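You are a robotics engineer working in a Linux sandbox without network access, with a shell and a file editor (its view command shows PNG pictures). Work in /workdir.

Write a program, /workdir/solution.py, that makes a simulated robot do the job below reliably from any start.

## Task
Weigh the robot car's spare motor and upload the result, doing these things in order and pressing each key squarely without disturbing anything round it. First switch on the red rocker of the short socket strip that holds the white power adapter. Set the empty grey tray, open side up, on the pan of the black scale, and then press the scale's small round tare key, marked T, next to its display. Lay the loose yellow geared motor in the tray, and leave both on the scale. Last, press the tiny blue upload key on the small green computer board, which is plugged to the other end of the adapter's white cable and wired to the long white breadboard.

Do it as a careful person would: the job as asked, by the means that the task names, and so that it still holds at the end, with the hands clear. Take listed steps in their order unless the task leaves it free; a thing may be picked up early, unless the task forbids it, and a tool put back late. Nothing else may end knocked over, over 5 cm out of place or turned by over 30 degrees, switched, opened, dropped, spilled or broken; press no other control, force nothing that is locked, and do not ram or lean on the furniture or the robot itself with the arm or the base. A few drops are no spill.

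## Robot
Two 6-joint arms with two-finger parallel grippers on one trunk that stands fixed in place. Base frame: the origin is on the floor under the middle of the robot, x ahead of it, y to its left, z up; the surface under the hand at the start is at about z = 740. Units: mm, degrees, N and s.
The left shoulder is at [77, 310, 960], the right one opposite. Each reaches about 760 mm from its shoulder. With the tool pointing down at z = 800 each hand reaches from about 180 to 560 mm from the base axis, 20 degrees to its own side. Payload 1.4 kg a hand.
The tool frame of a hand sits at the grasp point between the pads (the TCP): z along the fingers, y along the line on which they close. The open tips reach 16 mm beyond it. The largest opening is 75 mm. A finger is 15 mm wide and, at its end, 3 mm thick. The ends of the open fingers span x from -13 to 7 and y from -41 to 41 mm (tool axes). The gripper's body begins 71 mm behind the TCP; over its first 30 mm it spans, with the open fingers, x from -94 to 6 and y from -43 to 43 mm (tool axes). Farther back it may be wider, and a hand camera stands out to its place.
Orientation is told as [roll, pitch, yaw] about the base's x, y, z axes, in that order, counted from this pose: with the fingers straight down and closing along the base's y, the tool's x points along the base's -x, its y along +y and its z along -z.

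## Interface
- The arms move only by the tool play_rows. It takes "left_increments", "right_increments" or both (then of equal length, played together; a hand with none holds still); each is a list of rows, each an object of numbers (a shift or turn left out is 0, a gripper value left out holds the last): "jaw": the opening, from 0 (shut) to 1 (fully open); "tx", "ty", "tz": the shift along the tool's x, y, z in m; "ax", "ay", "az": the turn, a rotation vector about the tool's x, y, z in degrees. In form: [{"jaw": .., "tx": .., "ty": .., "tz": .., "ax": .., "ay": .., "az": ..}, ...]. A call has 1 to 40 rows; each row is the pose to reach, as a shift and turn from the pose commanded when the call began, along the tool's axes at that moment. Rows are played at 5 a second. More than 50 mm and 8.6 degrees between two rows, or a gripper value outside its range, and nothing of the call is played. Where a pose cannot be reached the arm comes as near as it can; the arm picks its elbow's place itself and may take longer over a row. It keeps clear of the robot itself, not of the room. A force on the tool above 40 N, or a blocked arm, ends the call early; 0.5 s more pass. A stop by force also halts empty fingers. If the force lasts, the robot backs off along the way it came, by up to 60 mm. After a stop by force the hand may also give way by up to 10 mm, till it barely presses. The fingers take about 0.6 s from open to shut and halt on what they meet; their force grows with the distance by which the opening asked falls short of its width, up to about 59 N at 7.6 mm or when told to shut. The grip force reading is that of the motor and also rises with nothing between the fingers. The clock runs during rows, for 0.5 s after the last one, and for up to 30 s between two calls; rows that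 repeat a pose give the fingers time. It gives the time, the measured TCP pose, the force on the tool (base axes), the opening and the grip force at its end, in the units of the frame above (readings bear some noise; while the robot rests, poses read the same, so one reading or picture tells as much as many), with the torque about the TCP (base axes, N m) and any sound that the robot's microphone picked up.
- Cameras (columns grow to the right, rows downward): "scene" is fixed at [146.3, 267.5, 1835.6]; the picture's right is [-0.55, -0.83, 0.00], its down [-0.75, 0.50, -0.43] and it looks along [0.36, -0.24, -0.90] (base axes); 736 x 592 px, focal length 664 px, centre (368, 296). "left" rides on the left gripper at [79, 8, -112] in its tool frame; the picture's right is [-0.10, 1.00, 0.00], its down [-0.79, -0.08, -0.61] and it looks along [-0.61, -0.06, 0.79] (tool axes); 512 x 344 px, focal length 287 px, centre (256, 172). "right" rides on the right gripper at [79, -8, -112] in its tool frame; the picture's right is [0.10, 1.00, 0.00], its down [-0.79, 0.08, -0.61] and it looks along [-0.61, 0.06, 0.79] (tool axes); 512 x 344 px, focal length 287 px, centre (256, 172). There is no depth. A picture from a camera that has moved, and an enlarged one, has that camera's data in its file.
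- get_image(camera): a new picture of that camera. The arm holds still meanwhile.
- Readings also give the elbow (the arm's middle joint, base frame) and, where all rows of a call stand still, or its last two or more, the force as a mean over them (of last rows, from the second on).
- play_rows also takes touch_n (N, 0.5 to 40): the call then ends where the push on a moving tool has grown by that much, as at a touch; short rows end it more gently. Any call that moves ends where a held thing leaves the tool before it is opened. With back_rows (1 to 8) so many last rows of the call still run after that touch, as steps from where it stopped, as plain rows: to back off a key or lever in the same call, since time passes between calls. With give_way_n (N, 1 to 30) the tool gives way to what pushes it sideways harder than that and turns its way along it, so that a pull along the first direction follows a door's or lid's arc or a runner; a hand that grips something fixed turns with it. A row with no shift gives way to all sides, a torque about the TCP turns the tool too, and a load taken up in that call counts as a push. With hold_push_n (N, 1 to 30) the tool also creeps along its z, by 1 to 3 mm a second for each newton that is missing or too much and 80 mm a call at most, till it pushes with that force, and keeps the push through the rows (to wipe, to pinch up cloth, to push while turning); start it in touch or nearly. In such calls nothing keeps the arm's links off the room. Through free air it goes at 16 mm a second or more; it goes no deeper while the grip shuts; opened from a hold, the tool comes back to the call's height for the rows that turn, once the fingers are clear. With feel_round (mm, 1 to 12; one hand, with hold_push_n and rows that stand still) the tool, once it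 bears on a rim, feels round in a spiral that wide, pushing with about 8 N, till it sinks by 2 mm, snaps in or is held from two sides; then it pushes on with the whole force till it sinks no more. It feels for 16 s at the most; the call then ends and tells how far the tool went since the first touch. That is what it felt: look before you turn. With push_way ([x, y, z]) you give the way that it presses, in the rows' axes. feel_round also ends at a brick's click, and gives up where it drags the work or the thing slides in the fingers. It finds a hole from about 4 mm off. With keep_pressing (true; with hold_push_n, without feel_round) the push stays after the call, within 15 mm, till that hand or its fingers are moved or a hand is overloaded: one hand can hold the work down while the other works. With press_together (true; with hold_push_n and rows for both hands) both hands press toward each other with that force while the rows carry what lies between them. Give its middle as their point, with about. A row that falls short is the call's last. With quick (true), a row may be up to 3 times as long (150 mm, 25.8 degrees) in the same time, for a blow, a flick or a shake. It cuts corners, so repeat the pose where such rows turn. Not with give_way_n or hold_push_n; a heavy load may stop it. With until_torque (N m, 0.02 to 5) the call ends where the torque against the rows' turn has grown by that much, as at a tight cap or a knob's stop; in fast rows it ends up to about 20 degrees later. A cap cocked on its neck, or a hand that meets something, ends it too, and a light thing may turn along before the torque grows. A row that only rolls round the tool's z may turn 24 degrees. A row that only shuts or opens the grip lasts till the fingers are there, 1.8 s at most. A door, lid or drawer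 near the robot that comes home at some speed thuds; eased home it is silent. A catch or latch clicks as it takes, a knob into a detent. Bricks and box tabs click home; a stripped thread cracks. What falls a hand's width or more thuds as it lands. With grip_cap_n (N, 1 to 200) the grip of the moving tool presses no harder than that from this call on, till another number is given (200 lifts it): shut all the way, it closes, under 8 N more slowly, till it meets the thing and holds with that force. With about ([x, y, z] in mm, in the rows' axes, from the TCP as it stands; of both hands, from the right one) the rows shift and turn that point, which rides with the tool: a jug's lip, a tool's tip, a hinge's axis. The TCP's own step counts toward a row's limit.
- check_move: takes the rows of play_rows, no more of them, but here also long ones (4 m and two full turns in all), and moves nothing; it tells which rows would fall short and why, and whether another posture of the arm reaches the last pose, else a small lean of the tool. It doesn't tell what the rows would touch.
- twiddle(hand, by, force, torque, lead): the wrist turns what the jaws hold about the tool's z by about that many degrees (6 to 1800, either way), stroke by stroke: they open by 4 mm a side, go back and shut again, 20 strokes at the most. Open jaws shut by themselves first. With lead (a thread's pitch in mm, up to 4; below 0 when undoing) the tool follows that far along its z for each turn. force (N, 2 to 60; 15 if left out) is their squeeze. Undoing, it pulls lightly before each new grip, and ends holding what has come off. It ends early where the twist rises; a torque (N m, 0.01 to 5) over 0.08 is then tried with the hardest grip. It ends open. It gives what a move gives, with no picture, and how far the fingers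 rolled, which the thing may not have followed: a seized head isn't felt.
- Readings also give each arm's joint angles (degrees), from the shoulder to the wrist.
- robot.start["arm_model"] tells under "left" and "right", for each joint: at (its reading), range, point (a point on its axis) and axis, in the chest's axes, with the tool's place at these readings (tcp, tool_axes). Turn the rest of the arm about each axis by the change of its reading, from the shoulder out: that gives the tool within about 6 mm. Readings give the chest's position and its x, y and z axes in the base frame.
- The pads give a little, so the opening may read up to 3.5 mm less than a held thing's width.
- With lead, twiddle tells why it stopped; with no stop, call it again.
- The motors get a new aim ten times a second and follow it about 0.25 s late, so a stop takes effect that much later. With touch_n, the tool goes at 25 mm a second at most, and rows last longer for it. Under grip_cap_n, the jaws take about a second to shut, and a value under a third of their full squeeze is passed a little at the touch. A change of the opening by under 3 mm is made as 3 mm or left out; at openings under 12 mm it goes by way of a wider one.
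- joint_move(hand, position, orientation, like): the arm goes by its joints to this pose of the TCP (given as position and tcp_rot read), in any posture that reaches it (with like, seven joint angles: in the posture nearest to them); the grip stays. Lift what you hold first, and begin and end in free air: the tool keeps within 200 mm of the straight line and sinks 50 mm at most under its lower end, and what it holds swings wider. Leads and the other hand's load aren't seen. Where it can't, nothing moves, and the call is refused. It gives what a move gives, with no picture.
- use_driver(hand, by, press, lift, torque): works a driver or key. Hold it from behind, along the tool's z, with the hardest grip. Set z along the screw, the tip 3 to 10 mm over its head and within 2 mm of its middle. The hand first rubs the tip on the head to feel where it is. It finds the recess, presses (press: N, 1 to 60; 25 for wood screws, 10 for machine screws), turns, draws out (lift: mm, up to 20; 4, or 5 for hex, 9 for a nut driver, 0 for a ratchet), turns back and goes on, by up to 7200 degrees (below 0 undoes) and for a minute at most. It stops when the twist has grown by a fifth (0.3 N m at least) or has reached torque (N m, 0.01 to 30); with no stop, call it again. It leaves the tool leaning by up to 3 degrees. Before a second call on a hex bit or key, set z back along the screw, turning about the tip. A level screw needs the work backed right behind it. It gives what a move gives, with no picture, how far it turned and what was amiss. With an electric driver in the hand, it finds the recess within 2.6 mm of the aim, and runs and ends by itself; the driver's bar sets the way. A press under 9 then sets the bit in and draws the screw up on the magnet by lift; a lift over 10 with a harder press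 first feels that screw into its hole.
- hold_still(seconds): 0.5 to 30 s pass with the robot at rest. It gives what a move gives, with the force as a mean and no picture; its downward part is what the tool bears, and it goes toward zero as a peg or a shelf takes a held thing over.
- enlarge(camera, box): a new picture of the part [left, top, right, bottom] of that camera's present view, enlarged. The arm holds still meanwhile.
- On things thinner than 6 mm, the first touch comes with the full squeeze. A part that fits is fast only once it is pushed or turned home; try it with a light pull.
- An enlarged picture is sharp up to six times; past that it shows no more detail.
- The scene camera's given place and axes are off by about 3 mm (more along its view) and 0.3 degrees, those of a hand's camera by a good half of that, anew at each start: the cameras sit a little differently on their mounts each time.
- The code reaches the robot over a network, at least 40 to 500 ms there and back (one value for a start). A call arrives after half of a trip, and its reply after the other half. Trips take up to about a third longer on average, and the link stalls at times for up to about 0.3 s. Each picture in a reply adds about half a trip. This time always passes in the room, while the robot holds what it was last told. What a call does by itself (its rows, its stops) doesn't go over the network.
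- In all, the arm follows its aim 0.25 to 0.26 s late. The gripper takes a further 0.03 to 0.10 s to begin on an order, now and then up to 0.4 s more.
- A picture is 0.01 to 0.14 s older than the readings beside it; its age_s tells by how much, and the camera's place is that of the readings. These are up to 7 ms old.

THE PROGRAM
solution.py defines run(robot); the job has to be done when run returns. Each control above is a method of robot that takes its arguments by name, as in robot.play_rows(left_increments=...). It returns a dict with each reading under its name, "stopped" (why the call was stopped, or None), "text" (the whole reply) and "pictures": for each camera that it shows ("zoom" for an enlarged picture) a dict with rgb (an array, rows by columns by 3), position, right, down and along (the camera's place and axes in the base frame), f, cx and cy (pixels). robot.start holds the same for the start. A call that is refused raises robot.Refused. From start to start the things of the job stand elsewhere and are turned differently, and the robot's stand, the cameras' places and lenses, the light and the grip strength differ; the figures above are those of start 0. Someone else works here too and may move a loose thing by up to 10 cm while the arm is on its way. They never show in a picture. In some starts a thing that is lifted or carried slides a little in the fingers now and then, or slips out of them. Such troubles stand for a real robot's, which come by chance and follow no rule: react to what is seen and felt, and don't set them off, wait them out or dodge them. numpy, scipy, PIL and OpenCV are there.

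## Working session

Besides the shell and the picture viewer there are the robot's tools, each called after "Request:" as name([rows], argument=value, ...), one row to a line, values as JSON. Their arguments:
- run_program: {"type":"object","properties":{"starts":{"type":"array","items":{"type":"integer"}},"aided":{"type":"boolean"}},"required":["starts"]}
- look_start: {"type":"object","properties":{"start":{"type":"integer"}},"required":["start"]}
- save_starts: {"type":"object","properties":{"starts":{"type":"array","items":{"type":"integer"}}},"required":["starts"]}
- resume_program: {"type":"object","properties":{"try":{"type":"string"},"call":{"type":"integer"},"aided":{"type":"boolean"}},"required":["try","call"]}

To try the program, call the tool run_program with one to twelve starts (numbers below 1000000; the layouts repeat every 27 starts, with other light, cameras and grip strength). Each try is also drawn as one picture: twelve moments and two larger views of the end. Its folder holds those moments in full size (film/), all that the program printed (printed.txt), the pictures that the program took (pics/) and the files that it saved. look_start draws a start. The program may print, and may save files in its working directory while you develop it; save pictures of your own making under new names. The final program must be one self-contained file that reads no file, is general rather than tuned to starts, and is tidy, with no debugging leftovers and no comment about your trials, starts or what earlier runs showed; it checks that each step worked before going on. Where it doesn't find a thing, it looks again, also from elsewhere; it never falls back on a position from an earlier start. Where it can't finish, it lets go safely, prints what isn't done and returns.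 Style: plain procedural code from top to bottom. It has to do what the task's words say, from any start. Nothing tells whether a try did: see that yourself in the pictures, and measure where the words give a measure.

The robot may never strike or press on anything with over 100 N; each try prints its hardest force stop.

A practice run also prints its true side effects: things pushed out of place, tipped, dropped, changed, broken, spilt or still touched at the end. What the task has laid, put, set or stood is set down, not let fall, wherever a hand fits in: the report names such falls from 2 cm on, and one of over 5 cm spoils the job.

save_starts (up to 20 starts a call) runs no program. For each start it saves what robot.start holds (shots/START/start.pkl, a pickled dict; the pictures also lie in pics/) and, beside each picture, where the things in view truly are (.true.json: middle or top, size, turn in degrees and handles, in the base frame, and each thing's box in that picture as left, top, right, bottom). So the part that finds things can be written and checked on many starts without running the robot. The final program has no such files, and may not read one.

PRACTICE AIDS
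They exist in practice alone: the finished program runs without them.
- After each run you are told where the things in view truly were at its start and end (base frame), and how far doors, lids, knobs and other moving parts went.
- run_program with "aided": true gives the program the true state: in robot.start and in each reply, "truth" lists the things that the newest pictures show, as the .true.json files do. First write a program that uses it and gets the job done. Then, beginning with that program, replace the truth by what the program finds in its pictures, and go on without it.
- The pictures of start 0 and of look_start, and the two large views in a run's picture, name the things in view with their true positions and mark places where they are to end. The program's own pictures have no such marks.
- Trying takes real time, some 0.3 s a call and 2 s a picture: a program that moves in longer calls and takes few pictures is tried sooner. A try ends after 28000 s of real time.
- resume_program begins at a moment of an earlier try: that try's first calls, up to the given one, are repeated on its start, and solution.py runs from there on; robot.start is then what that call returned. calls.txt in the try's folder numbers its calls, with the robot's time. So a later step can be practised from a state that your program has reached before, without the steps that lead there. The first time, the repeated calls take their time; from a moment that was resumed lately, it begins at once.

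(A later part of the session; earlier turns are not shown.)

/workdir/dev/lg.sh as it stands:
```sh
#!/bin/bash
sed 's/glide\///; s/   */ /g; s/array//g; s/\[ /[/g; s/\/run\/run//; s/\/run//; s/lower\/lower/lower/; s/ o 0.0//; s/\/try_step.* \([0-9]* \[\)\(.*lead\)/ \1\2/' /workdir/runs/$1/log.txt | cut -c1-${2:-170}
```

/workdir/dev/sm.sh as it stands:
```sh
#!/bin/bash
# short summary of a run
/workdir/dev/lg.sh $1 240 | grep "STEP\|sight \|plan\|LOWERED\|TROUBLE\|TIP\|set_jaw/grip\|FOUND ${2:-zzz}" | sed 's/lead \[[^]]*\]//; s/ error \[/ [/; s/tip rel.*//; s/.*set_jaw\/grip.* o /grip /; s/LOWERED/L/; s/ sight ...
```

Request:
run_program(starts=[313,317,319,316,311], aided=true)

```text
start 313: the program ran to its end; ended at 196 s after 129 calls; force stops 0; side effects: none; picture: runs/046_start313/film.png
truly, at the start (base frame, mm): short socket rail switch middle [619.0, 235.0, 784.0], turned to -12.0 degrees (shut -12.0, open 12.0); grey recycling tray middle [256.0, -37.0, 751.0], turned -91.0 degrees; kitchen scale pan top [540.0, -52.0, 758.0], turned 0.0 degrees; kitchen scale tare button middle [595.0, -156.0, 759.0], slid to -0.0 (shut 0.0, open 2.0); geared motor middle [224.0, -220.0, 751.0], turned -131.0 degrees; grey recycling tray floor top [256.0, -37.0, 742.0], turned -91.0 degrees; kitchen scale middle [540.0, -70.0, 749.0], turned 0.0 degrees; marker pen middle [430.0, -340.0, 749.0], turned -70.0 degrees
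truly, at the end (base frame, mm): short socket rail switch middle [619.0, 235.0, 784.0], turned to -12.0 degrees (shut -12.0, open 12.0); grey recycling tray middle [544.0, -54.0, 769.0], turned -172.0 degrees; kitchen scale pan top [540.0, -52.0, 758.0], turned 0.0 degrees; kitchen scale tare button middle [595.0, -156.0, 759.0], slid to -0.0 (shut 0.0, open 2.0); geared motor middle [519.0, -61.0, 773.0], turned -167.0 degrees; grey recycling tray floor top [544.0, -54.0, 760.0], turned -172.0 degrees; pliers middle [427.0, -520.0, 748.0], turned -98.0 degrees; marker pen middle [430.0, -340.0, 749.0], turned -70.0 degrees; insulating tape middle [490.0, -690.0, 749.0], turned -90.0 degrees; empty tape core middle [435.0, -755.0, 749.0], turned -90.0 degrees
truly, parts that move: short socket rail switch turns from -12 (shut) to 12 (open) degrees: -12 at the start, -12 to -12 on the way, -12 at the end; kitchen scale tare button slides from 0 (shut) to 2 (open) mm: -0 at the start, -0 to -0 on the way, -0 at the end
Trouble: dev shove
Trouble: dev shove
The motor is weighed and the result uploaded.

start 317: the program ran to its end; ended at 233 s after 121 calls; force stops 0; side effects: none; picture: runs/046_start317/film.png
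truly, at the start (base frame, mm): short socket rail switch middle [619.0, 285.0, 784.0], turned to -12.0 degrees (shut -12.0, open 12.0); grey recycling tray middle [264.0, 75.0, 751.0], turned -145.0 degrees; kitchen scale pan top [540.0, -2.0, 758.0], turned 0.0 degrees; kitchen scale tare button middle [595.0, -106.0, 759.0], slid to -0.0 (shut 0.0, open 2.0); geared motor middle [246.0, -87.0, 751.0], turned -175.0 degrees; grey recycling tray floor top [264.0, 75.0, 742.0], turned -145.0 degrees; marker pen middle [430.0, -290.0, 749.0], turned -70.0 degrees; kitchen scale middle [540.0, -20.0, 749.0], turned 0.0 degrees
truly, at the end (base frame, mm): short socket rail switch middle [619.0, 285.0, 784.0], turned to -12.0 degrees (shut -12.0, open 12.0); grey recycling tray middle [542.0, -1.0, 769.0], turned 20.0 degrees; kitchen scale pan top [540.0, -2.0, 758.0], turned 0.0 degrees; kitchen scale tare button middle [595.0, -106.0, 759.0], slid to -0.0 (shut 0.0, open 2.0); geared motor middle [508.0, -7.0, 773.0], turned 14.0 degrees; grey recycling tray floor top [542.0, -1.0, 760.0], turned 20.0 degrees; pliers middle [427.0, -470.0, 748.0], turned -98.0 degrees; marker pen middle [430.0, -290.0, 749.0], turned -70.0 degrees; insulating tape middle [490.0, -640.0, 749.0], turned -90.0 degrees; empty tape core middle [435.0, -705.0, 749.0], turned -90.0 degrees
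truly, parts that move: short socket rail switch turns from -12 (shut) to 12 (open) degrees: -12 at the start, -12 to -12 on the way, -12 at the end; kitchen scale tare button slides from 0 (shut) to 2 (open) mm: -0 at the start, -0 to -0 on the way, -0 at the end
Trouble: a place is out of the right arm's reach
Trouble: dev shove
The motor is weighed and the result uploaded.

start 319: the program ran to its end; ended at 192 s after 130 calls; force stops 0; side effects: none; picture: runs/046_start319/film.png
truly, at the start (base frame, mm): short socket rail switch middle [619.0, 235.0, 784.0], turned to -12.0 degrees (shut -12.0, open 12.0); grey recycling tray middle [279.0, -36.0, 751.0], turned 153.0 degrees; kitchen scale pan top [540.0, -52.0, 758.0], turned 0.0 degrees; kitchen scale tare button middle [595.0, -156.0, 759.0], slid to -0.0 (shut 0.0, open 2.0); geared motor middle [241.0, -240.0, 751.0], turned -155.0 degrees; grey recycling tray floor top [279.0, -36.0, 742.0], turned 153.0 degrees; marker pen middle [430.0, -340.0, 749.0], turned -70.0 degrees; kitchen scale middle [540.0, -70.0, 749.0], turned 0.0 degrees; pliers middle [427.0, -520.0, 748.0], turned -98.0 degrees
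truly, at the end (base frame, mm): short socket rail switch middle [619.0, 235.0, 784.0], turned to -12.0 degrees (shut -12.0, open 12.0); grey recycling tray middle [547.0, -61.0, 769.0], turned 0.0 degrees; kitchen scale pan top [540.0, -52.0, 758.0], turned 0.0 degrees; kitchen scale tare button middle [595.0, -156.0, 759.0], slid to -0.0 (shut 0.0, open 2.0); geared motor middle [549.0, -67.0, 773.0], turned 0.0 degrees; grey recycling tray floor top [547.0, -61.0, 760.0], turned 0.0 degrees; pliers middle [427.0, -520.0, 748.0], turned -98.0 degrees; marker pen middle [430.0, -340.0, 749.0], turned -70.0 degrees; insulating tape middle [490.0, -690.0, 749.0], turned -90.0 degrees; empty tape core middle [435.0, -755.0, 749.0], turned -90.0 degrees
truly, parts that move: short socket rail switch turns from -12 (shut) to 12 (open) degrees: -12 at the start, -12 to -12 on the way, -12 at the end; kitchen scale tare button slides from 0 (shut) to 2 (open) mm: -0 at the start, -0 to -0 on the way, -0 at the end
Trouble: dev shove
Trouble: dev shove
The motor is weighed and the result uploaded.

start 316: the program ran to its end; ended at 162 s after 114 calls; force stops 0; side effects: none; picture: runs/046_start316/film.png
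truly, at the start (base frame, mm): short socket rail switch middle [619.0, 285.0, 784.0], turned to -12.0 degrees (shut -12.0, open 12.0); grey recycling tray middle [269.0, 22.0, 751.0], turned -115.0 degrees; kitchen scale pan top [540.0, -2.0, 758.0], turned 0.0 degrees; kitchen scale tare button middle [595.0, -106.0, 759.0], slid to -0.0 (shut 0.0, open 2.0); geared motor middle [356.0, -124.0, 751.0], turned 48.0 degrees; grey recycling tray floor top [269.0, 22.0, 742.0], turned -115.0 degrees; marker pen middle [430.0, -290.0, 749.0], turned -70.0 degrees; kitchen scale middle [540.0, -20.0, 749.0], turned 0.0 degrees
truly, at the end (base frame, mm): short socket rail switch middle [619.0, 285.0, 784.0], turned to -12.0 degrees (shut -12.0, open 12.0); grey recycling tray middle [539.0, -12.0, 769.0], turned 0.0 degrees; kitchen scale pan top [540.0, -2.0, 758.0], turned 0.0 degrees; kitchen scale tare button middle [595.0, -106.0, 759.0], slid to -0.0 (shut 0.0, open 2.0); geared motor middle [536.0, -17.0, 773.0], turned 89.0 degrees; grey recycling tray floor top [539.0, -12.0, 760.0], turned 0.0 degrees; pliers middle [427.0, -470.0, 748.0], turned -98.0 degrees; marker pen middle [430.0, -290.0, 749.0], turned -70.0 degrees; insulating tape middle [490.0, -640.0, 749.0], turned -90.0 degrees; empty tape core middle [435.0, -705.0, 749.0], turned -90.0 degrees
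truly, parts that move: short socket rail switch turns from -12 (shut) to 12 (open) degrees: -12 at the start, -12 to -12 on the way, -12 at the end; kitchen scale tare button slides from 0 (shut) to 2 (open) mm: -0 at the start, -0 to -0 on the way, -0 at the end
Trouble: dev shove
The motor is weighed and the result uploaded.

start 311: the program ran to its end; ended at 189 s after 110 calls; force stops 0; side effects: none; picture: runs/046_start311/film.png
truly, at the start (base frame, mm): short socket rail switch middle [619.0, 285.0, 784.0], turned to -12.0 degrees (shut -12.0, open 12.0); grey recycling tray middle [304.0, 47.0, 751.0], turned 125.0 degrees; kitchen scale pan top [540.0, -2.0, 758.0], turned 0.0 degrees; kitchen scale tare button middle [595.0, -106.0, 759.0], slid to -0.0 (shut 0.0, open 2.0); geared motor middle [223.0, -195.0, 751.0], turned 130.0 degrees; grey recycling tray floor top [304.0, 47.0, 742.0], turned 125.0 degrees; marker pen middle [430.0, -290.0, 749.0], turned -70.0 degrees; kitchen scale middle [540.0, -20.0, 749.0], turned 0.0 degrees; pliers middle [427.0, -470.0, 748.0], turned -98.0 degrees
truly, at the end (base frame, mm): short socket rail switch middle [619.0, 285.0, 784.0], turned to -12.0 degrees (shut -12.0, open 12.0); grey recycling tray middle [540.0, -4.0, 769.0], turned 11.0 degrees; kitchen scale pan top [540.0, -2.0, 758.0], turned 0.0 degrees; kitchen scale tare button middle [595.0, -106.0, 759.0], slid to -0.0 (shut 0.0, open 2.0); geared motor middle [540.0, -6.0, 773.0], turned 15.0 degrees; grey recycling tray floor top [540.0, -4.0, 760.0], turned 11.0 degrees; pliers middle [427.0, -470.0, 748.0], turned -98.0 degrees; marker pen middle [430.0, -290.0, 749.0], turned -70.0 degrees; insulating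 tape middle [490.0, -640.0, 749.0], turned -90.0 degrees; empty tape core middle [435.0, -705.0, 749.0], turned -90.0 degrees
truly, parts that move: short socket rail switch turns from -12 (shut) to 12 (open) degrees: -12 at the start, -12 to -12 on the way, -12 at the end; kitchen scale tare button slides from 0 (shut) to 2 (open) mm: -0 at the start, -0 to -0 on the way, -0 at the end
Trouble: dev shove
The motor is weighed and the result uploaded.
```

```bash
cd /workdir; cp dev/final_v2.py solution.py; for d in $(ls runs | tail -5); do echo $d; dev/sm.sh $d | grep "plan\|no way" | sed 's/ \[[^]]* [^]]* [^]]* [^]]* [^]]* [^]]*\] |/|/g' | cut -c1-330; done
```

```text
046_start311
STEP tray| TIP right [-0.1 -0.4 17.1]|s 2.0| plan [307.5 47.5 740. ] 124 [-73.5 0. 6. ] y [1. -0. 0.] z [0. 0. -1.] goal [543.6 -3.5 758. ] 10 spin -114 0.5s|s 3.3|s 2.0| L False [-0.2 -0.1 -0.6]|grip 2.3 | L True [-0.4 -0.4 -0.2]|
STEP motor| plan [208.2 -191.9 740. ] -147 [3. 0. 7.] y [-0. -1. 0.2] z [0.2 -0.2 -1. ] goal [542.5 -5. 760. ] 105 spin -108 2.8s|s 9.5|s 1.4| L True [-1.5 -0.6 1.9]|grip 17.8 | L True [2.2 0.3 2.3]|
046_start313
STEP tray|s 0.9| plan [192.5 -37.5 740. ] 84 [-73.5 0. 6. ] y [1. -0. 0.] z [0. 0.2 -1. ] goal [540.3 -56.3 758. ] 10 spin -74 0.8s|s 7.6|s 1.7|s 4.6| L True [-2.6 -1. 1.5]|grip 2.2 | L True [0.2 1.2 -3.7]|
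STEP motor| plan [243.4 -145.8 740. ] -67 [3. 0. 5.] y [0. 1. 0.] z [-0.4 0. -0.9] goal [523.5 -62.1 760. ] -75 spin -8 3.2s|s 6.1|s 0.9| L False [-1.3 -0.1 -0.5]|grip 17.6 | L True [1.5 1.6 -1.5]|
046_start316
STEP tray|s 0.2| plan [327.5 30. 740. ] 64 [73.5 0. 6. ] y [1. -0. 0.] z [-0. -0.2 -1. ] goal [540.5 -1.1 758. ] 180 spin 116 1.0s|s 10.7|s 1.4|s 3.5| L False [-0.6 -0.1 -1.6]|grip 2.2 | L True [-0.9 -1. -1.6]|
STEP motor| plan [355.7 -123.9 740. ] 135 [3. 0. 5.] y [-0. -1. 0.] z [-0.4 0. -0.9] goal [537.5 -5. 760. ] 180 spin 45 4.2s|s 9.9|s 0.7| L False [-0.1 -0.6 0.6]|grip 17.3 | L True [1.8 1.2 -1.2]|
046_start317
STEP tray|s 0.6| plan [262.5 77.5 740. ] 36 [73.5 0. 6. ] y [-1. 0. 0.] z [0. 0.2 -1. ] goal [540.5 -3.1 758. ] -160 spin -196 2.1s|s 7.1|s 0.7|s 3.9| L False [-1.3 -0.8 -0.1]|grip 2.3 | L True [2.1 -0.1 4.3]|
STEP motor| plan [207.2 -78.8 740. ] -150 [3. 0. 5.] y [-0. -1. 0.] z [0.2 -0. -1. ] goal [516.8 -7.5 760. ] 105 spin -105 1.8s|s 7.3|s 0.8| L False [-1.1 -1.1 -1.1]|grip 17.6 | L True [0.1 1.4 5.6]|
046_start319
STEP tray|s 1.2| plan [262.5 42.5 740. ] 140 [-0. -53.5 6. ] y [0. 1. 0.] z [0.2 -0. -1. ] goal [537.7 -45.9 758. ] 0 spin -140 0.4s|s 11.6|s 2.7|s 5.8|s 1.6| L False [-0.7 -1.5 0. ]|grip 2.2 | L True [1.9 0.8 -0. ]|
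STEP motor| plan [197.8 -236.6 740. ] -73 [3. 0. 9.] y [0. 0.9 -0.4] z [-0.2 -0.4 -0.9] goal [537.5 -52.5 760. ] 90 spin 163 1.1s|s 12.1|s 1.2| L False [-3.5 0.4 0.7]|grip 17.6 | L True [2.5 -1.7 7.8]|
```

```bash
cd /workdir; ls; ls src dev; cat dev/build.sh; wc -l src/*
```

```text
dev
pics
runs
shots
solution.py
src
start0
dev:
a.png
b.png
build.sh
c_find_v1.py
e1.py
e10.py
e11.py
e12.py
e13.py
e14.py
e15.py
e16.py
e17.py
e18.py
e19.py
e2.py
e20.py
e21.py
e22.py
e3.py
e4.py
e5.py
e6.py
e7.py
e8.py
e9.py
ed.py
final_v1.py
final_v2.py
hack_abort.py
hack_drop.py
hack_resume.py
hack_search.py
hack_shove.py
kin.py
lg.sh
lib0.py
log.py
m0.png
m1.png
m2.png
m3.png
m4.png
mont.py
off.py
pv.py
pw.py
sm.sh
t1.py
t10.py
t11.py
t12.py
t13.py
t14.py
t15.py
t16.py
t17.py
t18.py
t19.py
t2.py
t20.py
t21.py
t22.py
t23.py
t24.py
t25.py
t26.py
t27.py
t28.py
t29.py
t3.py
t30.py
t31.py
t32.py
t33.py
t34.py
t35.py
t36.py
t37.py
t38.py
t39.py
t4.py
t40.py
t41.py
t42.py
t43.py
t44.py
t45.py
t46.py
t47.py
t48.py
t49.py
t5.py
t50.py
t51.py
t52.py
t53.py
t54.py
t55.py
t56.py
t57.py
t58.py
t59.py
t6.py
t60.py
t7.py
t8.py
t9.py
util.py
vis.py
x1.py
x2.py
x3.py
x3b.py
x4.py
x4b.py

src:
a_head.py
b_geom.py
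c_find.py
d_arm.py
e_press.py
f_carry.py
z_run.py
#!/bin/bash
# build.sh main.py [nolog]
cd /workdir; cat src/[a-y]_*.py $1 > solution.py; [ -z "$2" ] && cat dev/log.py >> solution.py; python3 -m py_compile solution.py; rm -rf __pycache__
   66 src/a_head.py
  203 src/b_geom.py
  250 src/c_find.py
  330 src/d_arm.py
  109 src/e_press.py
  248 src/f_carry.py
  179 src/z_run.py
 1385 total
```

```bash
cd /workdir; cat src/a_head.py src/b_geom.py src/c_find.py
```

```text
"""Weigh the spare motor and upload the result.

The scene camera finds the things.  The arms' readings are off by a centimetre and some degrees, so
before each press, grasp or set-down the hand's own camera fits the known shape of the target and the
last move is made relative to that.  Lengths are in mm, angles in degrees, forces in N.
A frame is a pair (origin, axes); the axes are the columns of a rotation matrix.
"""
from functools import partial
from itertools import product

import cv2
import numpy as np
from scipy import ndimage
from scipy.optimize import least_squares
from scipy.spatial.transform import Rotation

UP = np.array([0.0, 0.0, 1.0])
TABLE_Z = 740.0
BENCH, BENCH_HALF = np.array([520.0, 0.0, TABLE_Z]), (355, 520)     # the part of the table that the arms reach
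WORK, WORK_HALF = np.array([415.0, 0.0, TABLE_Z]), (290, 450)       # the part of it where they can take things
STEPS = dict(power='switch on the socket strip', tray='set the tray on the pan', tare='tare the scale',
             motor='lay the motor in the tray', upload='press the upload key')
TRIES = 8                                   # how often a step is tried at most
CLOSE = 8.0                                 # a touch higher than this above a target is on something else
NUDGES = (0, 0, 2, -2, 1, -1, 3.5, -3.5)    # how far beyond a key to aim, try by try

# The things, each in its own frame.
BEZEL = np.array([27.0, 19.0])              # black surround of the rocker; x points to the I mark
BEZEL_Z = TABLE_Z + 40
ROCKER_SPOT = np.array([5.2, 0.0, 8.3])     # where the raised I end is pressed
DISPLAY = np.array([60.0, 24.0])            # the scale's frame sits on its display; y points to the pan
SCALE_Z = TABLE_Z + 18
SCALE_MIDDLE, SCALE_SIZE = np.array([0.0, 86.0, 0.0]), np.array([160.0, 208.0])
PAN = np.array([0.0, 104.0, 0.0])
TARE_KEY = np.array([55.0, 0.0, 3.0])
TRAY = np.array([150.0, 110.0, 22.0])       # the frame sits in the middle of its underside
WALL = 3.0
GEARBOX = np.array([36.0, 18.5, 22.0])      # the motor's frame sits under its middle; x points to the gearbox
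GEARBOX_X, NECK_X = 13.5, -16.0
MOTOR_SIZE = np.array([68.0, 19.0])
MOTOR_HOLD = np.array([3.0, 0.0, 5.0])      # where the fingers' end goes
BOARD_Z = TABLE_Z + 4
RINGS = np.array([[0.0, 0.0, 0.0], [-60.0, 0.3, 0.0], [0.0, 47.8, 0.0], [-59.6, 46.8, 0.0]])
UPLOAD_KEY = np.array([0.5, 9.2, 11.2])     # top of the blue key, from the nearest gold ring

# The robot.
DOWN = np.diag([-1.0, 1.0, -1.0])           # the tool's axes at roll, pitch and yaw 0
CHEST = np.array([0.0, 0.0, 960.0])
JOINTS = [0, 1, 3, 4, 5, 6]                 # the readings' third joint is a dummy
PLAY = np.array([0.1, 0.6, 0.35, 0.25, 0.17, 0.15])     # lead that each joint needs, at least, against its friction
STIFFNESS = np.array([80.0, 80.0, 80.0, 10.0, 10.0, 10.0]) * np.radians(1000)       # N mm per degree
TIP = np.array([-0.5, 0.0, 16.0])           # middle of the shut fingers' end, in the tool's frame
TIP_EDGE = 1.3                              # from there to its long edges
CORNER = np.array([6.3, 1.5, 15.0])         # the fingertip's corner that the hand camera sees; y is from the pad's face
LENS = np.array([79.0, 0.0, -112.0])        # about where the hand camera is
BULK = np.array([[x, side * y, z] for side in (1, -1)       # the hand's corners, from the fingers' end
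                 for x, y, z in ((-96, 52, -68), (-96, 52, -110), (8, 52, -68), (8, 52, -110), (90, 24, -120))])
STAND_X, STAND_Z = 178.0, 875.0             # the hand has to stay ahead of or above the robot's stand
CRAMPED_X = 245.0                           # few holds reach a thing that is closer to the stand than this
SIDE = {'left': 1, 'right': -1}


class Trouble(Exception):
    """A step that can't be finished."""


# ---------------------------------------------------------------- geometry

def unit(vector):
    return np.asarray(vector, float) / np.linalg.norm(vector)


def rotation(vector):
    return cv2.Rodrigues(np.radians(np.asarray(vector, float)))[0]


def rotation_vector(matrix):
    return Rotation.from_matrix(matrix).as_rotvec(degrees=True)


def turn(axis, angle):
    return rotation(unit(axis) * angle)


def bearing(vector):
    return np.degrees(np.arctan2(vector[1], vector[0]))


def wrap(angle, period=360.0):
    return (angle + period / 2) % period - period / 2


def upright(x, y, z, yaw):
    return np.array([x, y, z], float), turn(UP, yaw)


def from_frame(frame, points):
    return frame[0] + np.asarray(points, float) @ frame[1].T


def into_frame(frame, points):
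    return (np.asarray(points, float) - frame[0]) @ frame[1]


def outline(size, corner, count):
    """Points on the straight parts of a rectangle's sides, and the outward direction at each."""
    points, outward = [], []
    for axis in (0, 1):
        for sign in (-1, 1):
            side = np.zeros((count, 3))
            side[:, axis] = sign * size[axis] / 2
            side[:, 1 - axis] = np.linspace(-1, 1, count) * (size[1 - axis] / 2 - corner)
            points.append(side)
            outward.append(np.tile(sign * np.eye(3)[axis], (count, 1)))
    return np.vstack(points), np.vstack(outward)


def silhouette(points, outward, height, eye):
    """The outline of a box seen from eye: the foot of the walls that face it, the top of the others."""
    facing = ((eye - points) * outward).sum(1) > 0
    return points + np.outer(np.where(facing, 0.5, height - 0.5), UP)


# ---------------------------------------------------------------- pictures

def project(pic, points):
    offset = np.asarray(points, float) - pic['position']
    depth = np.maximum(offset @ pic['along'], 1.0)
    return np.stack([pic['cx'] + pic['f'] * (offset @ pic['right']) / depth,
                     pic['cy'] + pic['f'] * (offset @ pic['down']) / depth], -1)


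def pixel_ray(pic, pixel):
    return unit(pic['along'] * pic['f'] + pic['right'] * (pixel[0] - pic['cx']) + pic['down'] * (pixel[1] - pic['cy']))


def sample(image, pixels):
    pixels = (pixels - 0.5).astype(np.float32)
    return cv2.remap(image, pixels[..., 0], pixels[..., 1], cv2.INTER_LINEAR, borderMode=cv2.BORDER_REPLICATE)


def in_view(pic, pixels):
    """Which pixels lie inside the picture and clear of the camera's own hand."""
    height, width = pic['rgb'].shape[:2]
    seen = (pixels[..., 0] > 1) & (pixels[..., 0] < width - 1) & (pixels[..., 1] > 1) & (pixels[..., 1] < height - 1)
    if 'opening' in pic:
        aside = np.abs(pixels[..., 0] - pic['cx']) / pic['f'] - pic['opening'] / 302
        below = (pixels[..., 1] - pic['cy']) / pic['f'] + 0.15
        spread = 0.6 + pic['opening'] / 85
        seen &= (below < 0.4) & ~((below > 0) & (aside > -0.035) & (aside < 0.03 + spread * below))
    return seen


def top_view(pic, frame, half, step):
    """The picture redrawn on the xy plane of a frame: colours, the place of each cell, and which are seen."""
    xs, ys = (np.arange(-h, h + step / 2, step) for h in np.broadcast_to(half, 2))
    places = from_frame(frame, np.stack(np.meshgrid(xs, ys, [0.0], indexing='ij'), -1)[:, :, 0])
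    pixels = project(pic, places)
    shrink = step * pic['f'] / np.linalg.norm(frame[0] - pic['position'])
    colour = cv2.GaussianBlur(pic['colour'], (0, 0), max(0.4, 0.4 * shrink))
    return sample(colour, pixels), places, in_view(pic, pixels)


def table_level(colour, seen):
    grey = colour[..., 1][seen]
    return np.median(grey[grey >= np.percentile(grey, 65)])


def balanced(rgb, white):
    """Colours in which the table is grey, even where it is overexposed."""
    return np.minimum(rgb / white, 255 / white.max()).astype(np.float32)


def redness(colour):
    return (colour[..., 0] - colour[..., 1:].max(-1)) / (colour[..., 0] + 20)


def yellowness(colour):
    return (colour[..., :2].min(-1) - colour[..., 2]) / (colour[..., :2].max(-1) + 20)


def greenness(colour):
    return (2 * colour[..., 1] - colour[..., 0] - colour[..., 2]) / (colour[..., 1] + 20)


def blueness(colour):
    return (colour[..., 2] - colour[..., 0]) / (colour[..., 2] + 20)


def blobs(mask, places, least, most):
    """The patches of a top view with an area between two bounds: (frame along the long side, length, width, cells)."""
    step = np.linalg.norm(places[1, 0] - places[0, 0])
    labels, count = ndimage.label(mask, np.ones((3, 3)))
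    areas = np.bincount(labels.ravel()) * step ** 2
    found = []
    for label in range(1, count + 1):
        if least <= areas[label] <= most:
            cells = labels == label
            (x, y), (length, width), yaw = cv2.minAreaRect(places[cells][:, :2].astype(np.float32))
            if width > length:
                length, width, yaw = width, length, yaw + 90
            found.append((upright(x, y, places[0, 0, 2], yaw), length + step, width + step, cells))
    return found


def colour_at(pic, frame, points):
    return sample(pic['colour'], project(pic, from_frame(frame, points))[None])[0]


def fit_frame(pic, frame, points, pixels, normals, noise, height):
    """Move a frame that lies about level at a height till its points fall on the pixels, along the normals.

    Returns the frame and each point's misfit in mm.
    """
    scale = np.linalg.norm(frame[0] - pic['position']) / pic['f']
    height_slack, lean_slack = pic['slack']

    def moved(x):
        return frame[0] + x[:3], rotation(x[3:]) @ frame[1]

    def misfit(x):
        return ((project(pic, from_frame(moved(x), points)) - pixels) * normals).sum(1) * scale

    def cost(x):
        origin, axes = moved(x)
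        error = misfit(x) / noise
        return np.r_[np.sign(error) * np.sqrt(np.log1p(error ** 2)) * min(1.0, 4 / len(error) ** 0.5),
                     x[:2] / 200, (origin[2] - height) / height_slack, np.degrees(axes[:2, 2]) / lean_slack]

    best = least_squares(cost, np.zeros(6), x_scale=1.0).x
    return moved(best), misfit(best)


def falling(profiles, blur, step):
    """How steeply profiles fall at each sample, per mm, once blurred over so many mm."""
    return -ndimage.gaussian_filter1d(profiles, max(blur / step, 1.0), 1, 1, mode='nearest', truncate=6) / step


def fit_edges(pic, image, frame, model, spans, height, strength=falling):
    """Fit a frame to the edges in an image: by default, those at which it falls off outward.

    model(eye) gives the points and their outward directions; they are sought within ever smaller spans.
    Returns the frame and which points are seen and lie on such an edge.
    """
    scale = np.linalg.norm(frame[0] - pic['position']) / pic['f']
    for span in spans:
        points, outward = model(into_frame(frame, pic['position']))
        steps = np.linspace(-1.3, 1.3, 53) * span
        pixels = project(pic, from_frame(frame, points[:, None] + steps[:, None] * outward[:, None]))
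        fall = strength(sample(image, pixels), 0.8 * scale, steps[1] - steps[0])
        before, top, after = fall[:, 5:-7], fall[:, 6:-6], fall[:, 7:-5]
        peaks = (top >= np.maximum(before, after)) & (top >= top.max(1, keepdims=True))
        rows, peak = np.arange(len(points)), peaks.argmax(1)
        before, top, after = before[rows, peak], top[rows, peak], after[rows, peak]
        shift = np.clip(0.5 * (after - before) / np.maximum(2 * top - before - after, 1e-9), -0.5, 0.5)
        found = pixels[rows, peak + 6] + shift[:, None] * (pixels[rows, peak + 7] - pixels[rows, peak + 6])
        good = in_view(pic, pixels[:, 6:-6]).all(1) & peaks.any(1)
        if good.any():
            good &= top > 0.2 * np.percentile(top[good], 80)
        if good.sum() < 12:
            return frame, np.zeros_like(good)
        tangent = project(pic, from_frame(frame, points + np.cross(UP, outward))) - pixels[:, 26]
        normals = tangent[:, ::-1] * [1, -1] / np.linalg.norm(tangent, axis=1)[:, None]
        noise = max(span / 5, scale)
        frame, misfit = fit_frame(pic, frame, points[good], found[good], normals[good], noise, height)
    good[good] = np.abs(misfit) < 1.7 * noise
    return frame, good


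# ---------------------------------------------------------------- finding the things in a picture

def rocker_candidates(pic, centre, half):
    """Small red patches on a light housing."""
    colour, places, seen = top_view(pic, upright(*centre[:2], BEZEL_Z + 6, 0), half, max(half) / 350)
    light = 0.55 * table_level(colour, seen)
    found = []
    for frame, length, width, _ in blobs(ndimage.binary_closing(redness(colour) > 0.25) & seen, places, 120, 600):
        round_it = colour_at(pic, frame, outline(BEZEL + 16, 0, 10)[0])
        share = np.mean((round_it[:, 1] > light) & (redness(round_it) < 0.1))
        if 14 < length < 31 and 8 < width < 26 and share > 0.6:
            found.append((share, frame))
    return [frame for _, frame in sorted(found, key=lambda item: -item[0])]


def fit_rocker(pic, near):
    """The bezel's frame and whether the I end is down, from a close picture."""
    colour, places, seen = top_view(pic, upright(*near[:2], BEZEL_Z, 0), 55, 0.25)
    red = redness(colour) > 0.3
    body = ndimage.binary_opening(seen & (red | (colour[..., 1] < 0.45 * table_level(colour, seen))), iterations=4)
    for frame, _, _, cells in blobs(ndimage.binary_fill_holes(body), places, 300, 1000):
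        if red[cells].mean() < 0.2:
            continue
        frame, good = fit_edges(pic, -pic['colour'].max(-1), frame, lambda eye: outline(BEZEL, 0.5, 30),
                                (3.0, 2.0, 1.0, 0.6), BEZEL_Z)
        sides = np.sort(good.reshape(4, -1).mean(1))
        if sides[0] < 0.06 or sides[2] < 0.6:
            continue
        face = (from_frame(frame, 7 * UP), frame[1])
        colour, places, seen = top_view(pic, face, (9.0, 4.4), 0.1)
        spots = into_frame(face, places)
        marks = [spots[seen & (redness(colour) < 0.2) & (colour[..., 1] > 1.5 * np.median(colour[..., 1]))
                       & (spots[..., 0] * end > 1)] for end in (1, -1)]
        if min(len(mark) for mark in marks) < 150:
            continue
        bar, ring = sorted(marks, key=lambda mark: mark[:, 1].std())
        eye = into_frame(face, pic['position'])
        bar_is_down = (bar[:, 1].mean() - ring[:, 1].mean()) * eye[1] > 0
        return (frame[0], frame[1] @ turn(UP, 0 if bar[0, 0] > 0 else 180)), bar_is_down
    return None, None


def display_glow(colour):
    """High on the scale's pale green display, low on its black glass even where that shines."""
    return colour[..., 1] + 5 * (2 * colour[..., 1] - colour[..., 0] - colour[..., 2])


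def fit_scale(pic, centre, half):
    """The scale's frame, from its display and the dark pan on one side of it."""
    colour, places, seen = top_view(pic, upright(*centre[:2], SCALE_Z, 0), half, max(half) / 350)
    level = table_level(colour, seen)
    pale = seen & (greenness(colour) > 0.04) & (yellowness(colour) < 0.1) & (colour[..., 1] > 0.55 * level)
    pale = ndimage.binary_fill_holes(ndimage.binary_closing(pale, iterations=2))
    for frame, length, width, _ in blobs(ndimage.binary_opening(pale, iterations=2), places, 800, 2200):
        if not (48 < length < 76 and 18 < width < 36):
            continue
        beside = np.c_[np.linspace(-60, 60, 25), np.full(25, 34.0), np.zeros(25)]
        ahead, behind = (colour_at(pic, frame, beside * [1, side, 1])[:, 1] for side in (1, -1))
        if np.percentile(ahead, 30) > np.percentile(behind, 30):
            frame = (frame[0], frame[1] @ turn(UP, 180))
        size = 2 * int(3 * pic['f'] / np.linalg.norm(frame[0] - pic['position'])) + 1
        glow = cv2.morphologyEx(display_glow(pic['colour']), cv2.MORPH_CLOSE, np.ones((size, size), np.uint8))
        last = 1.0 if 'opening' in pic else 2.5
        frame, good = fit_edges(pic, glow, frame, lambda eye: outline(DISPLAY, 2, 20), (5.0, 2.5, last), SCALE_Z)
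        if good.mean() > 0.6:
            return frame
    return None


def shows_zero(pic, scale):
    """Whether the display's text is as short as one digit and the unit, from a close picture."""
    grey = top_view(pic, scale, DISPLAY / 2 - 4, 0.25)[0][..., 1]
    inked = np.flatnonzero((grey < np.percentile(grey, [3, 85]).mean()).sum(1) > 8)
    return len(inked) > 0 and np.ptp(inked) * 0.25 < 33


def off_scale(scale, place):
    """The level way from the nearest point of the scale's top to a place."""
    local = into_frame(scale, place)[:2] - SCALE_MIDDLE[:2]
    return scale[1][:, :2] @ (local - np.clip(local, -SCALE_SIZE / 2, SCALE_SIZE / 2))


def hide_scale(pic, bare, scale):
    """A scene picture in which all that still looks like the bare scale is painted like the table."""
    level = table_level(*top_view(pic, scale, 250, 5.0)[::2])
    changed = np.abs(cv2.blur(pic['colour'] - bare['colour'], (2, 2))).max(-1) > 0.1 * level
    rim = outline(SCALE_SIZE + 10, 0, 2)[0] + SCALE_MIDDLE
    corners = project(pic, from_frame(scale, np.vstack([rim, rim + (TABLE_Z - SCALE_Z) * UP]))).astype(np.int32)
    hidden = cv2.fillConvexPoly(np.zeros(changed.shape, np.uint8), cv2.convexHull(corners), 1) > 0
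    hidden &= ~ndimage.binary_fill_holes(ndimage.binary_closing(changed, iterations=3))
    return dict(pic, colour=np.where(hidden[..., None], level, pic['colour']).astype(np.float32))


def match_tray(pic, centre, half, yaws=range(0, 180, 4)):
    """The best place for a blue-grey rectangle of the tray's size with the lighter table round it, or None."""
    step = 2.5
    colour, places, seen = top_view(pic, upright(*centre + 12 * UP, 0), half, step)
    grey = colour[..., 1] / table_level(colour, seen)
    like = seen & (grey > 0.33) & (grey < 0.76) & (np.abs(cv2.blur(blueness(colour), (3, 3)) - 0.07) < 0.05)
    shade = np.where(seen, np.log(np.clip(grey, 0.45, 0.9)), 0).astype(np.float32)
    spots = np.stack(np.meshgrid(*[np.arange(-48, 49) * step] * 2, [0.0], indexing='ij'), -1)[:, :, 0]

    def mean_over(image, part):
        total, known = (cv2.filter2D(layer.astype(np.float32), -1, part / part.sum(), borderType=cv2.BORDER_CONSTANT)
                        for layer in (image, seen))
        return total / np.maximum(known, 0.4)

    best, slant = (0.2, None), (centre - pic['position']) / (pic['position'] - centre)[2]
    for yaw in yaws:
        size = TRAY[:2] + TRAY[2] * np.abs(slant @ turn(UP, yaw))[:2]
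        beyond = (np.abs(spots @ turn(UP, yaw))[..., :2] - size / 2).max(-1)
        contrast = mean_over(shade, (beyond > 0) & (beyond < 12)) - mean_over(shade, (beyond < 0) & (beyond > -12))
        score = contrast * np.minimum(mean_over(like, beyond < -16) / 0.7, 1)
        cell = np.unravel_index(score.argmax(), score.shape)
        if score[cell] > best[0]:
            best = (score[cell], upright(*places[cell] - 12 * UP, yaw))
    return best[1]


def tray_model(eye):
    points, outward = outline(TRAY - WALL, 9, 30)
    return points + TRAY[2] * UP, outward


def rim_strength(near, profiles, blur, step):
    """High where a strip is lighter than the walls beside it and the tray's blue ends: a shadow's edge has no blue.

    Only at the near points does a wall show outside the rim.
    """
    def at_edge(values, side):
        return ndimage.shift(values, (0, -side * WALL / 2 / step), order=1, mode='nearest')

    light = falling(profiles[..., 0], blur, step)
    blue = falling(ndimage.uniform_filter1d(profiles[..., 1], 5, 0), 3.0, step)
    strip = np.maximum(-at_edge(light, -1), 0) + np.maximum(at_edge(light, 1), 0) * near[:, None]
    return (strip + 0.02) * np.clip(at_edge(blue, 1) / 0.006, 0.1, 1.5)


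def fit_tray(pic, frame):
    """The share of the tray's rim that is found where it should be seen, and the tray's frame."""
    floor = np.percentile(colour_at(pic, frame, outline(TRAY / 3, 0, 9)[0])[:, 1], 70)
    red, green, blue = cv2.split(np.log(cv2.GaussianBlur(pic['colour'], (0, 0), 0.9) + 10))
    image = cv2.merge([np.minimum(green, np.float32(np.log(1.15 * floor + 10))), blue - red])
    eye = into_frame(frame, pic['position'])
    rim, outward = tray_model(eye)
    strength = partial(rim_strength, ((eye - rim) * outward).sum(1) > -0.15 * eye[2])
    frame, good = fit_edges(pic, image, frame, tray_model, (30.0, 22.0, 14.0, 8.0, 5.0), frame[0][2], strength)
    shown = in_view(pic, project(pic, from_frame(frame, rim)))
    enough = np.sum(good.reshape(4, -1).sum(1) > 3) >= 3
    return good.sum() / max(shown.sum(), 1) if enough else 0.0, frame


def detail(pic, frame, x):
    """How much the picture's light changes in its calmest direction, round a point on a frame's x axis."""
    grey = top_view(pic, (from_frame(frame, [x, 0, 0]), frame[1]), (8, 13), 1.0)[0][..., 1]
    return np.linalg.svd(np.reshape(np.gradient(grey ** 2), (2, -1)), compute_uv=False)[1]


def motor_candidates(pic, centre, half):
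    """Yellow patches of the gearbox's size with the can at one end, the freest first."""
    colour, places, seen = top_view(pic, upright(*centre + 14 * UP, 0), half, max(half) / 350)
    yellow = ndimage.binary_opening(seen & (yellowness(colour) > 0.4), iterations=2)
    found = []
    for frame, length, width, _ in blobs(yellow, places, 550, 2000):
        if not (36 < length < 72 and 14 < width < 38 and length > 1.35 * width):
            continue
        round_it = colour_at(pic, frame, outline((108, 56), 0, 15)[0] - 9 * UP)[:, 1]
        ahead, behind = (detail(pic, frame, side * (length / 2 + 11)) for side in (1, -1))
        if ahead > behind:
            frame = (frame[0], frame[1] @ turn(UP, 180))
        found.append((np.mean(np.abs(np.diff(round_it)) < 0.08 * table_level(colour, seen)),
                      (from_frame(frame, [-8, 0, -14]), frame[1])))
    return [frame for calm, frame in sorted(found, key=lambda item: -item[0]) if calm > 0.5]


def motor_model(eye):
    points, outward = outline(GEARBOX, 4, 20)
    points = silhouette(points + [GEARBOX_X, 0, 0], outward, GEARBOX[2], eye)
    points[:20] = np.c_[np.full(20, NECK_X), np.linspace(-3, 3, 20), np.full(20, GEARBOX[2] - 0.3)]
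    return points, outward


def fit_motor(pic, frame):
    """The motor's frame, from the outline of its yellow part."""
    frame, good = fit_edges(pic, yellowness(pic['colour']), frame, motor_model, (16.0, 8.0, 4.0, 2.0, 1.5), frame[0][2])
    return frame if good.mean() > 0.55 and min(good[:20].sum(), good[20:40].sum()) > 8 else None


def board_candidates(pic, centre, half):
    """Places that are rich in the green of a circuit board, the richest first."""
    step = 2.0
    colour, places, seen = top_view(pic, upright(*centre[:2], BOARD_Z + 4, 0), half, step)
    green = seen & (greenness(colour) > 0.07) & (redness(colour) < -0.01)
    green = ndimage.gaussian_filter(green.astype(float), 18 / step)
    peaks = (green == ndimage.maximum_filter(green, int(60 / step))) & (green > 0.02)
    return list(places[peaks][np.argsort(-green[peaks])])


def fit_board(pic, near):
    """The board's frame, from its gold mounting rings and the blue key beside one of them."""
    step = 0.2
    colour, places, seen = top_view(pic, upright(*near[:2], BOARD_Z, 0), 80, step)
    radius = np.hypot(*np.mgrid[-20:21, -20:21]) * step
    band, rest = (radius > 1.5) & (radius < 2.5), (radius < 0.9) | ((radius > 3.2) & (radius < 4))
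    gold = np.clip(yellowness(colour) / 0.35, 0, 1) * (redness(colour) > -0.03)
    score = cv2.filter2D(gold, -1, band / band.sum() - rest / rest.sum())
    cells = np.argwhere((score == ndimage.maximum_filter(score, 21)) & (score > 0.3))
    rings = np.array([places[tuple(cell)] for cell in cells]).reshape(-1, 3)
    blue = ndimage.binary_opening(seen & (blueness(colour) > 0.35), radius < 1.6)
    best = (0.0, None)
    for key_frame, _, _, _ in blobs(blue, places, 12, 110):
        key = project(pic, key_frame[0])
        for first in rings[np.linalg.norm(rings - key_frame[0], axis=1) < 24]:
            for other, model in ((ring, model) for ring in rings for model in RINGS[1:3]):
                stretch = np.linalg.norm(other - first) / np.linalg.norm(model)
                frame = (first, turn(UP, bearing(other - first) - bearing(model)))
                middle = UPLOAD_KEY - 3.8 * UP
                off = np.linalg.norm(np.cross(from_frame(frame, middle) - pic['position'], pixel_ray(pic, key)))
                if not 0.8 < stretch < 1.25 or off > 4:
                    continue
                gaps = np.linalg.norm(from_frame(frame, RINGS * stretch)[:, None] - rings, axis=2)
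                matched = gaps.min(1) < 9
                points = np.vstack([RINGS[matched], middle])
                pixels = np.vstack([project(pic, rings[gaps.argmin(1)[matched]]), key])
                weights = np.repeat(np.r_[np.ones(matched.sum()), 0.3], 2)[:, None]
                frame, misfit = fit_frame(pic, frame, np.repeat(points, 2, 0), np.repeat(pixels, 2, 0),
                                          np.tile(np.eye(2), (len(points), 1)) * weights, 0.4, BOARD_Z)
                close = np.linalg.norm(misfit.reshape(-1, 2), axis=1) < 0.6
                merit = close.sum() - np.abs(misfit).mean()
                if close[-1] and close.sum() >= (4 if 'opening' in pic else 3) and merit > best[0]:
                    best = (merit, frame)
    return best[1]


def fit_fingertip(pic, corner, across):
    """The line of sight to a fingertip that stands dark against the table near the given point, or None."""
    along = unit(corner - pic['position'])
    outward = unit(np.cross(along, across)) * np.sign(np.cross(along, across) @ -pic['down'])
    colour, places, _ = top_view(pic, (corner, np.c_[np.cross(outward, along), outward, along]), 7, 0.05)
    grey = colour[..., 1]
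    dark, light = np.percentile(grey[:, :10], 10), np.percentile(grey[:, -20:], 50)
    finger = grey < np.hypot(dark, light) / 2 ** 0.5
    widths = finger.sum(0)
    if light < 1.4 * dark or widths[-20:].any() or not widths[:10].all():
        return None
    end = np.flatnonzero(widths > 16)[-1]
    middle = int(np.flatnonzero(finger[:, end - 10]).mean())
    return unit(places[middle, end] - pic['position']) if 30 < widths[end - 10] < 90 else None
```

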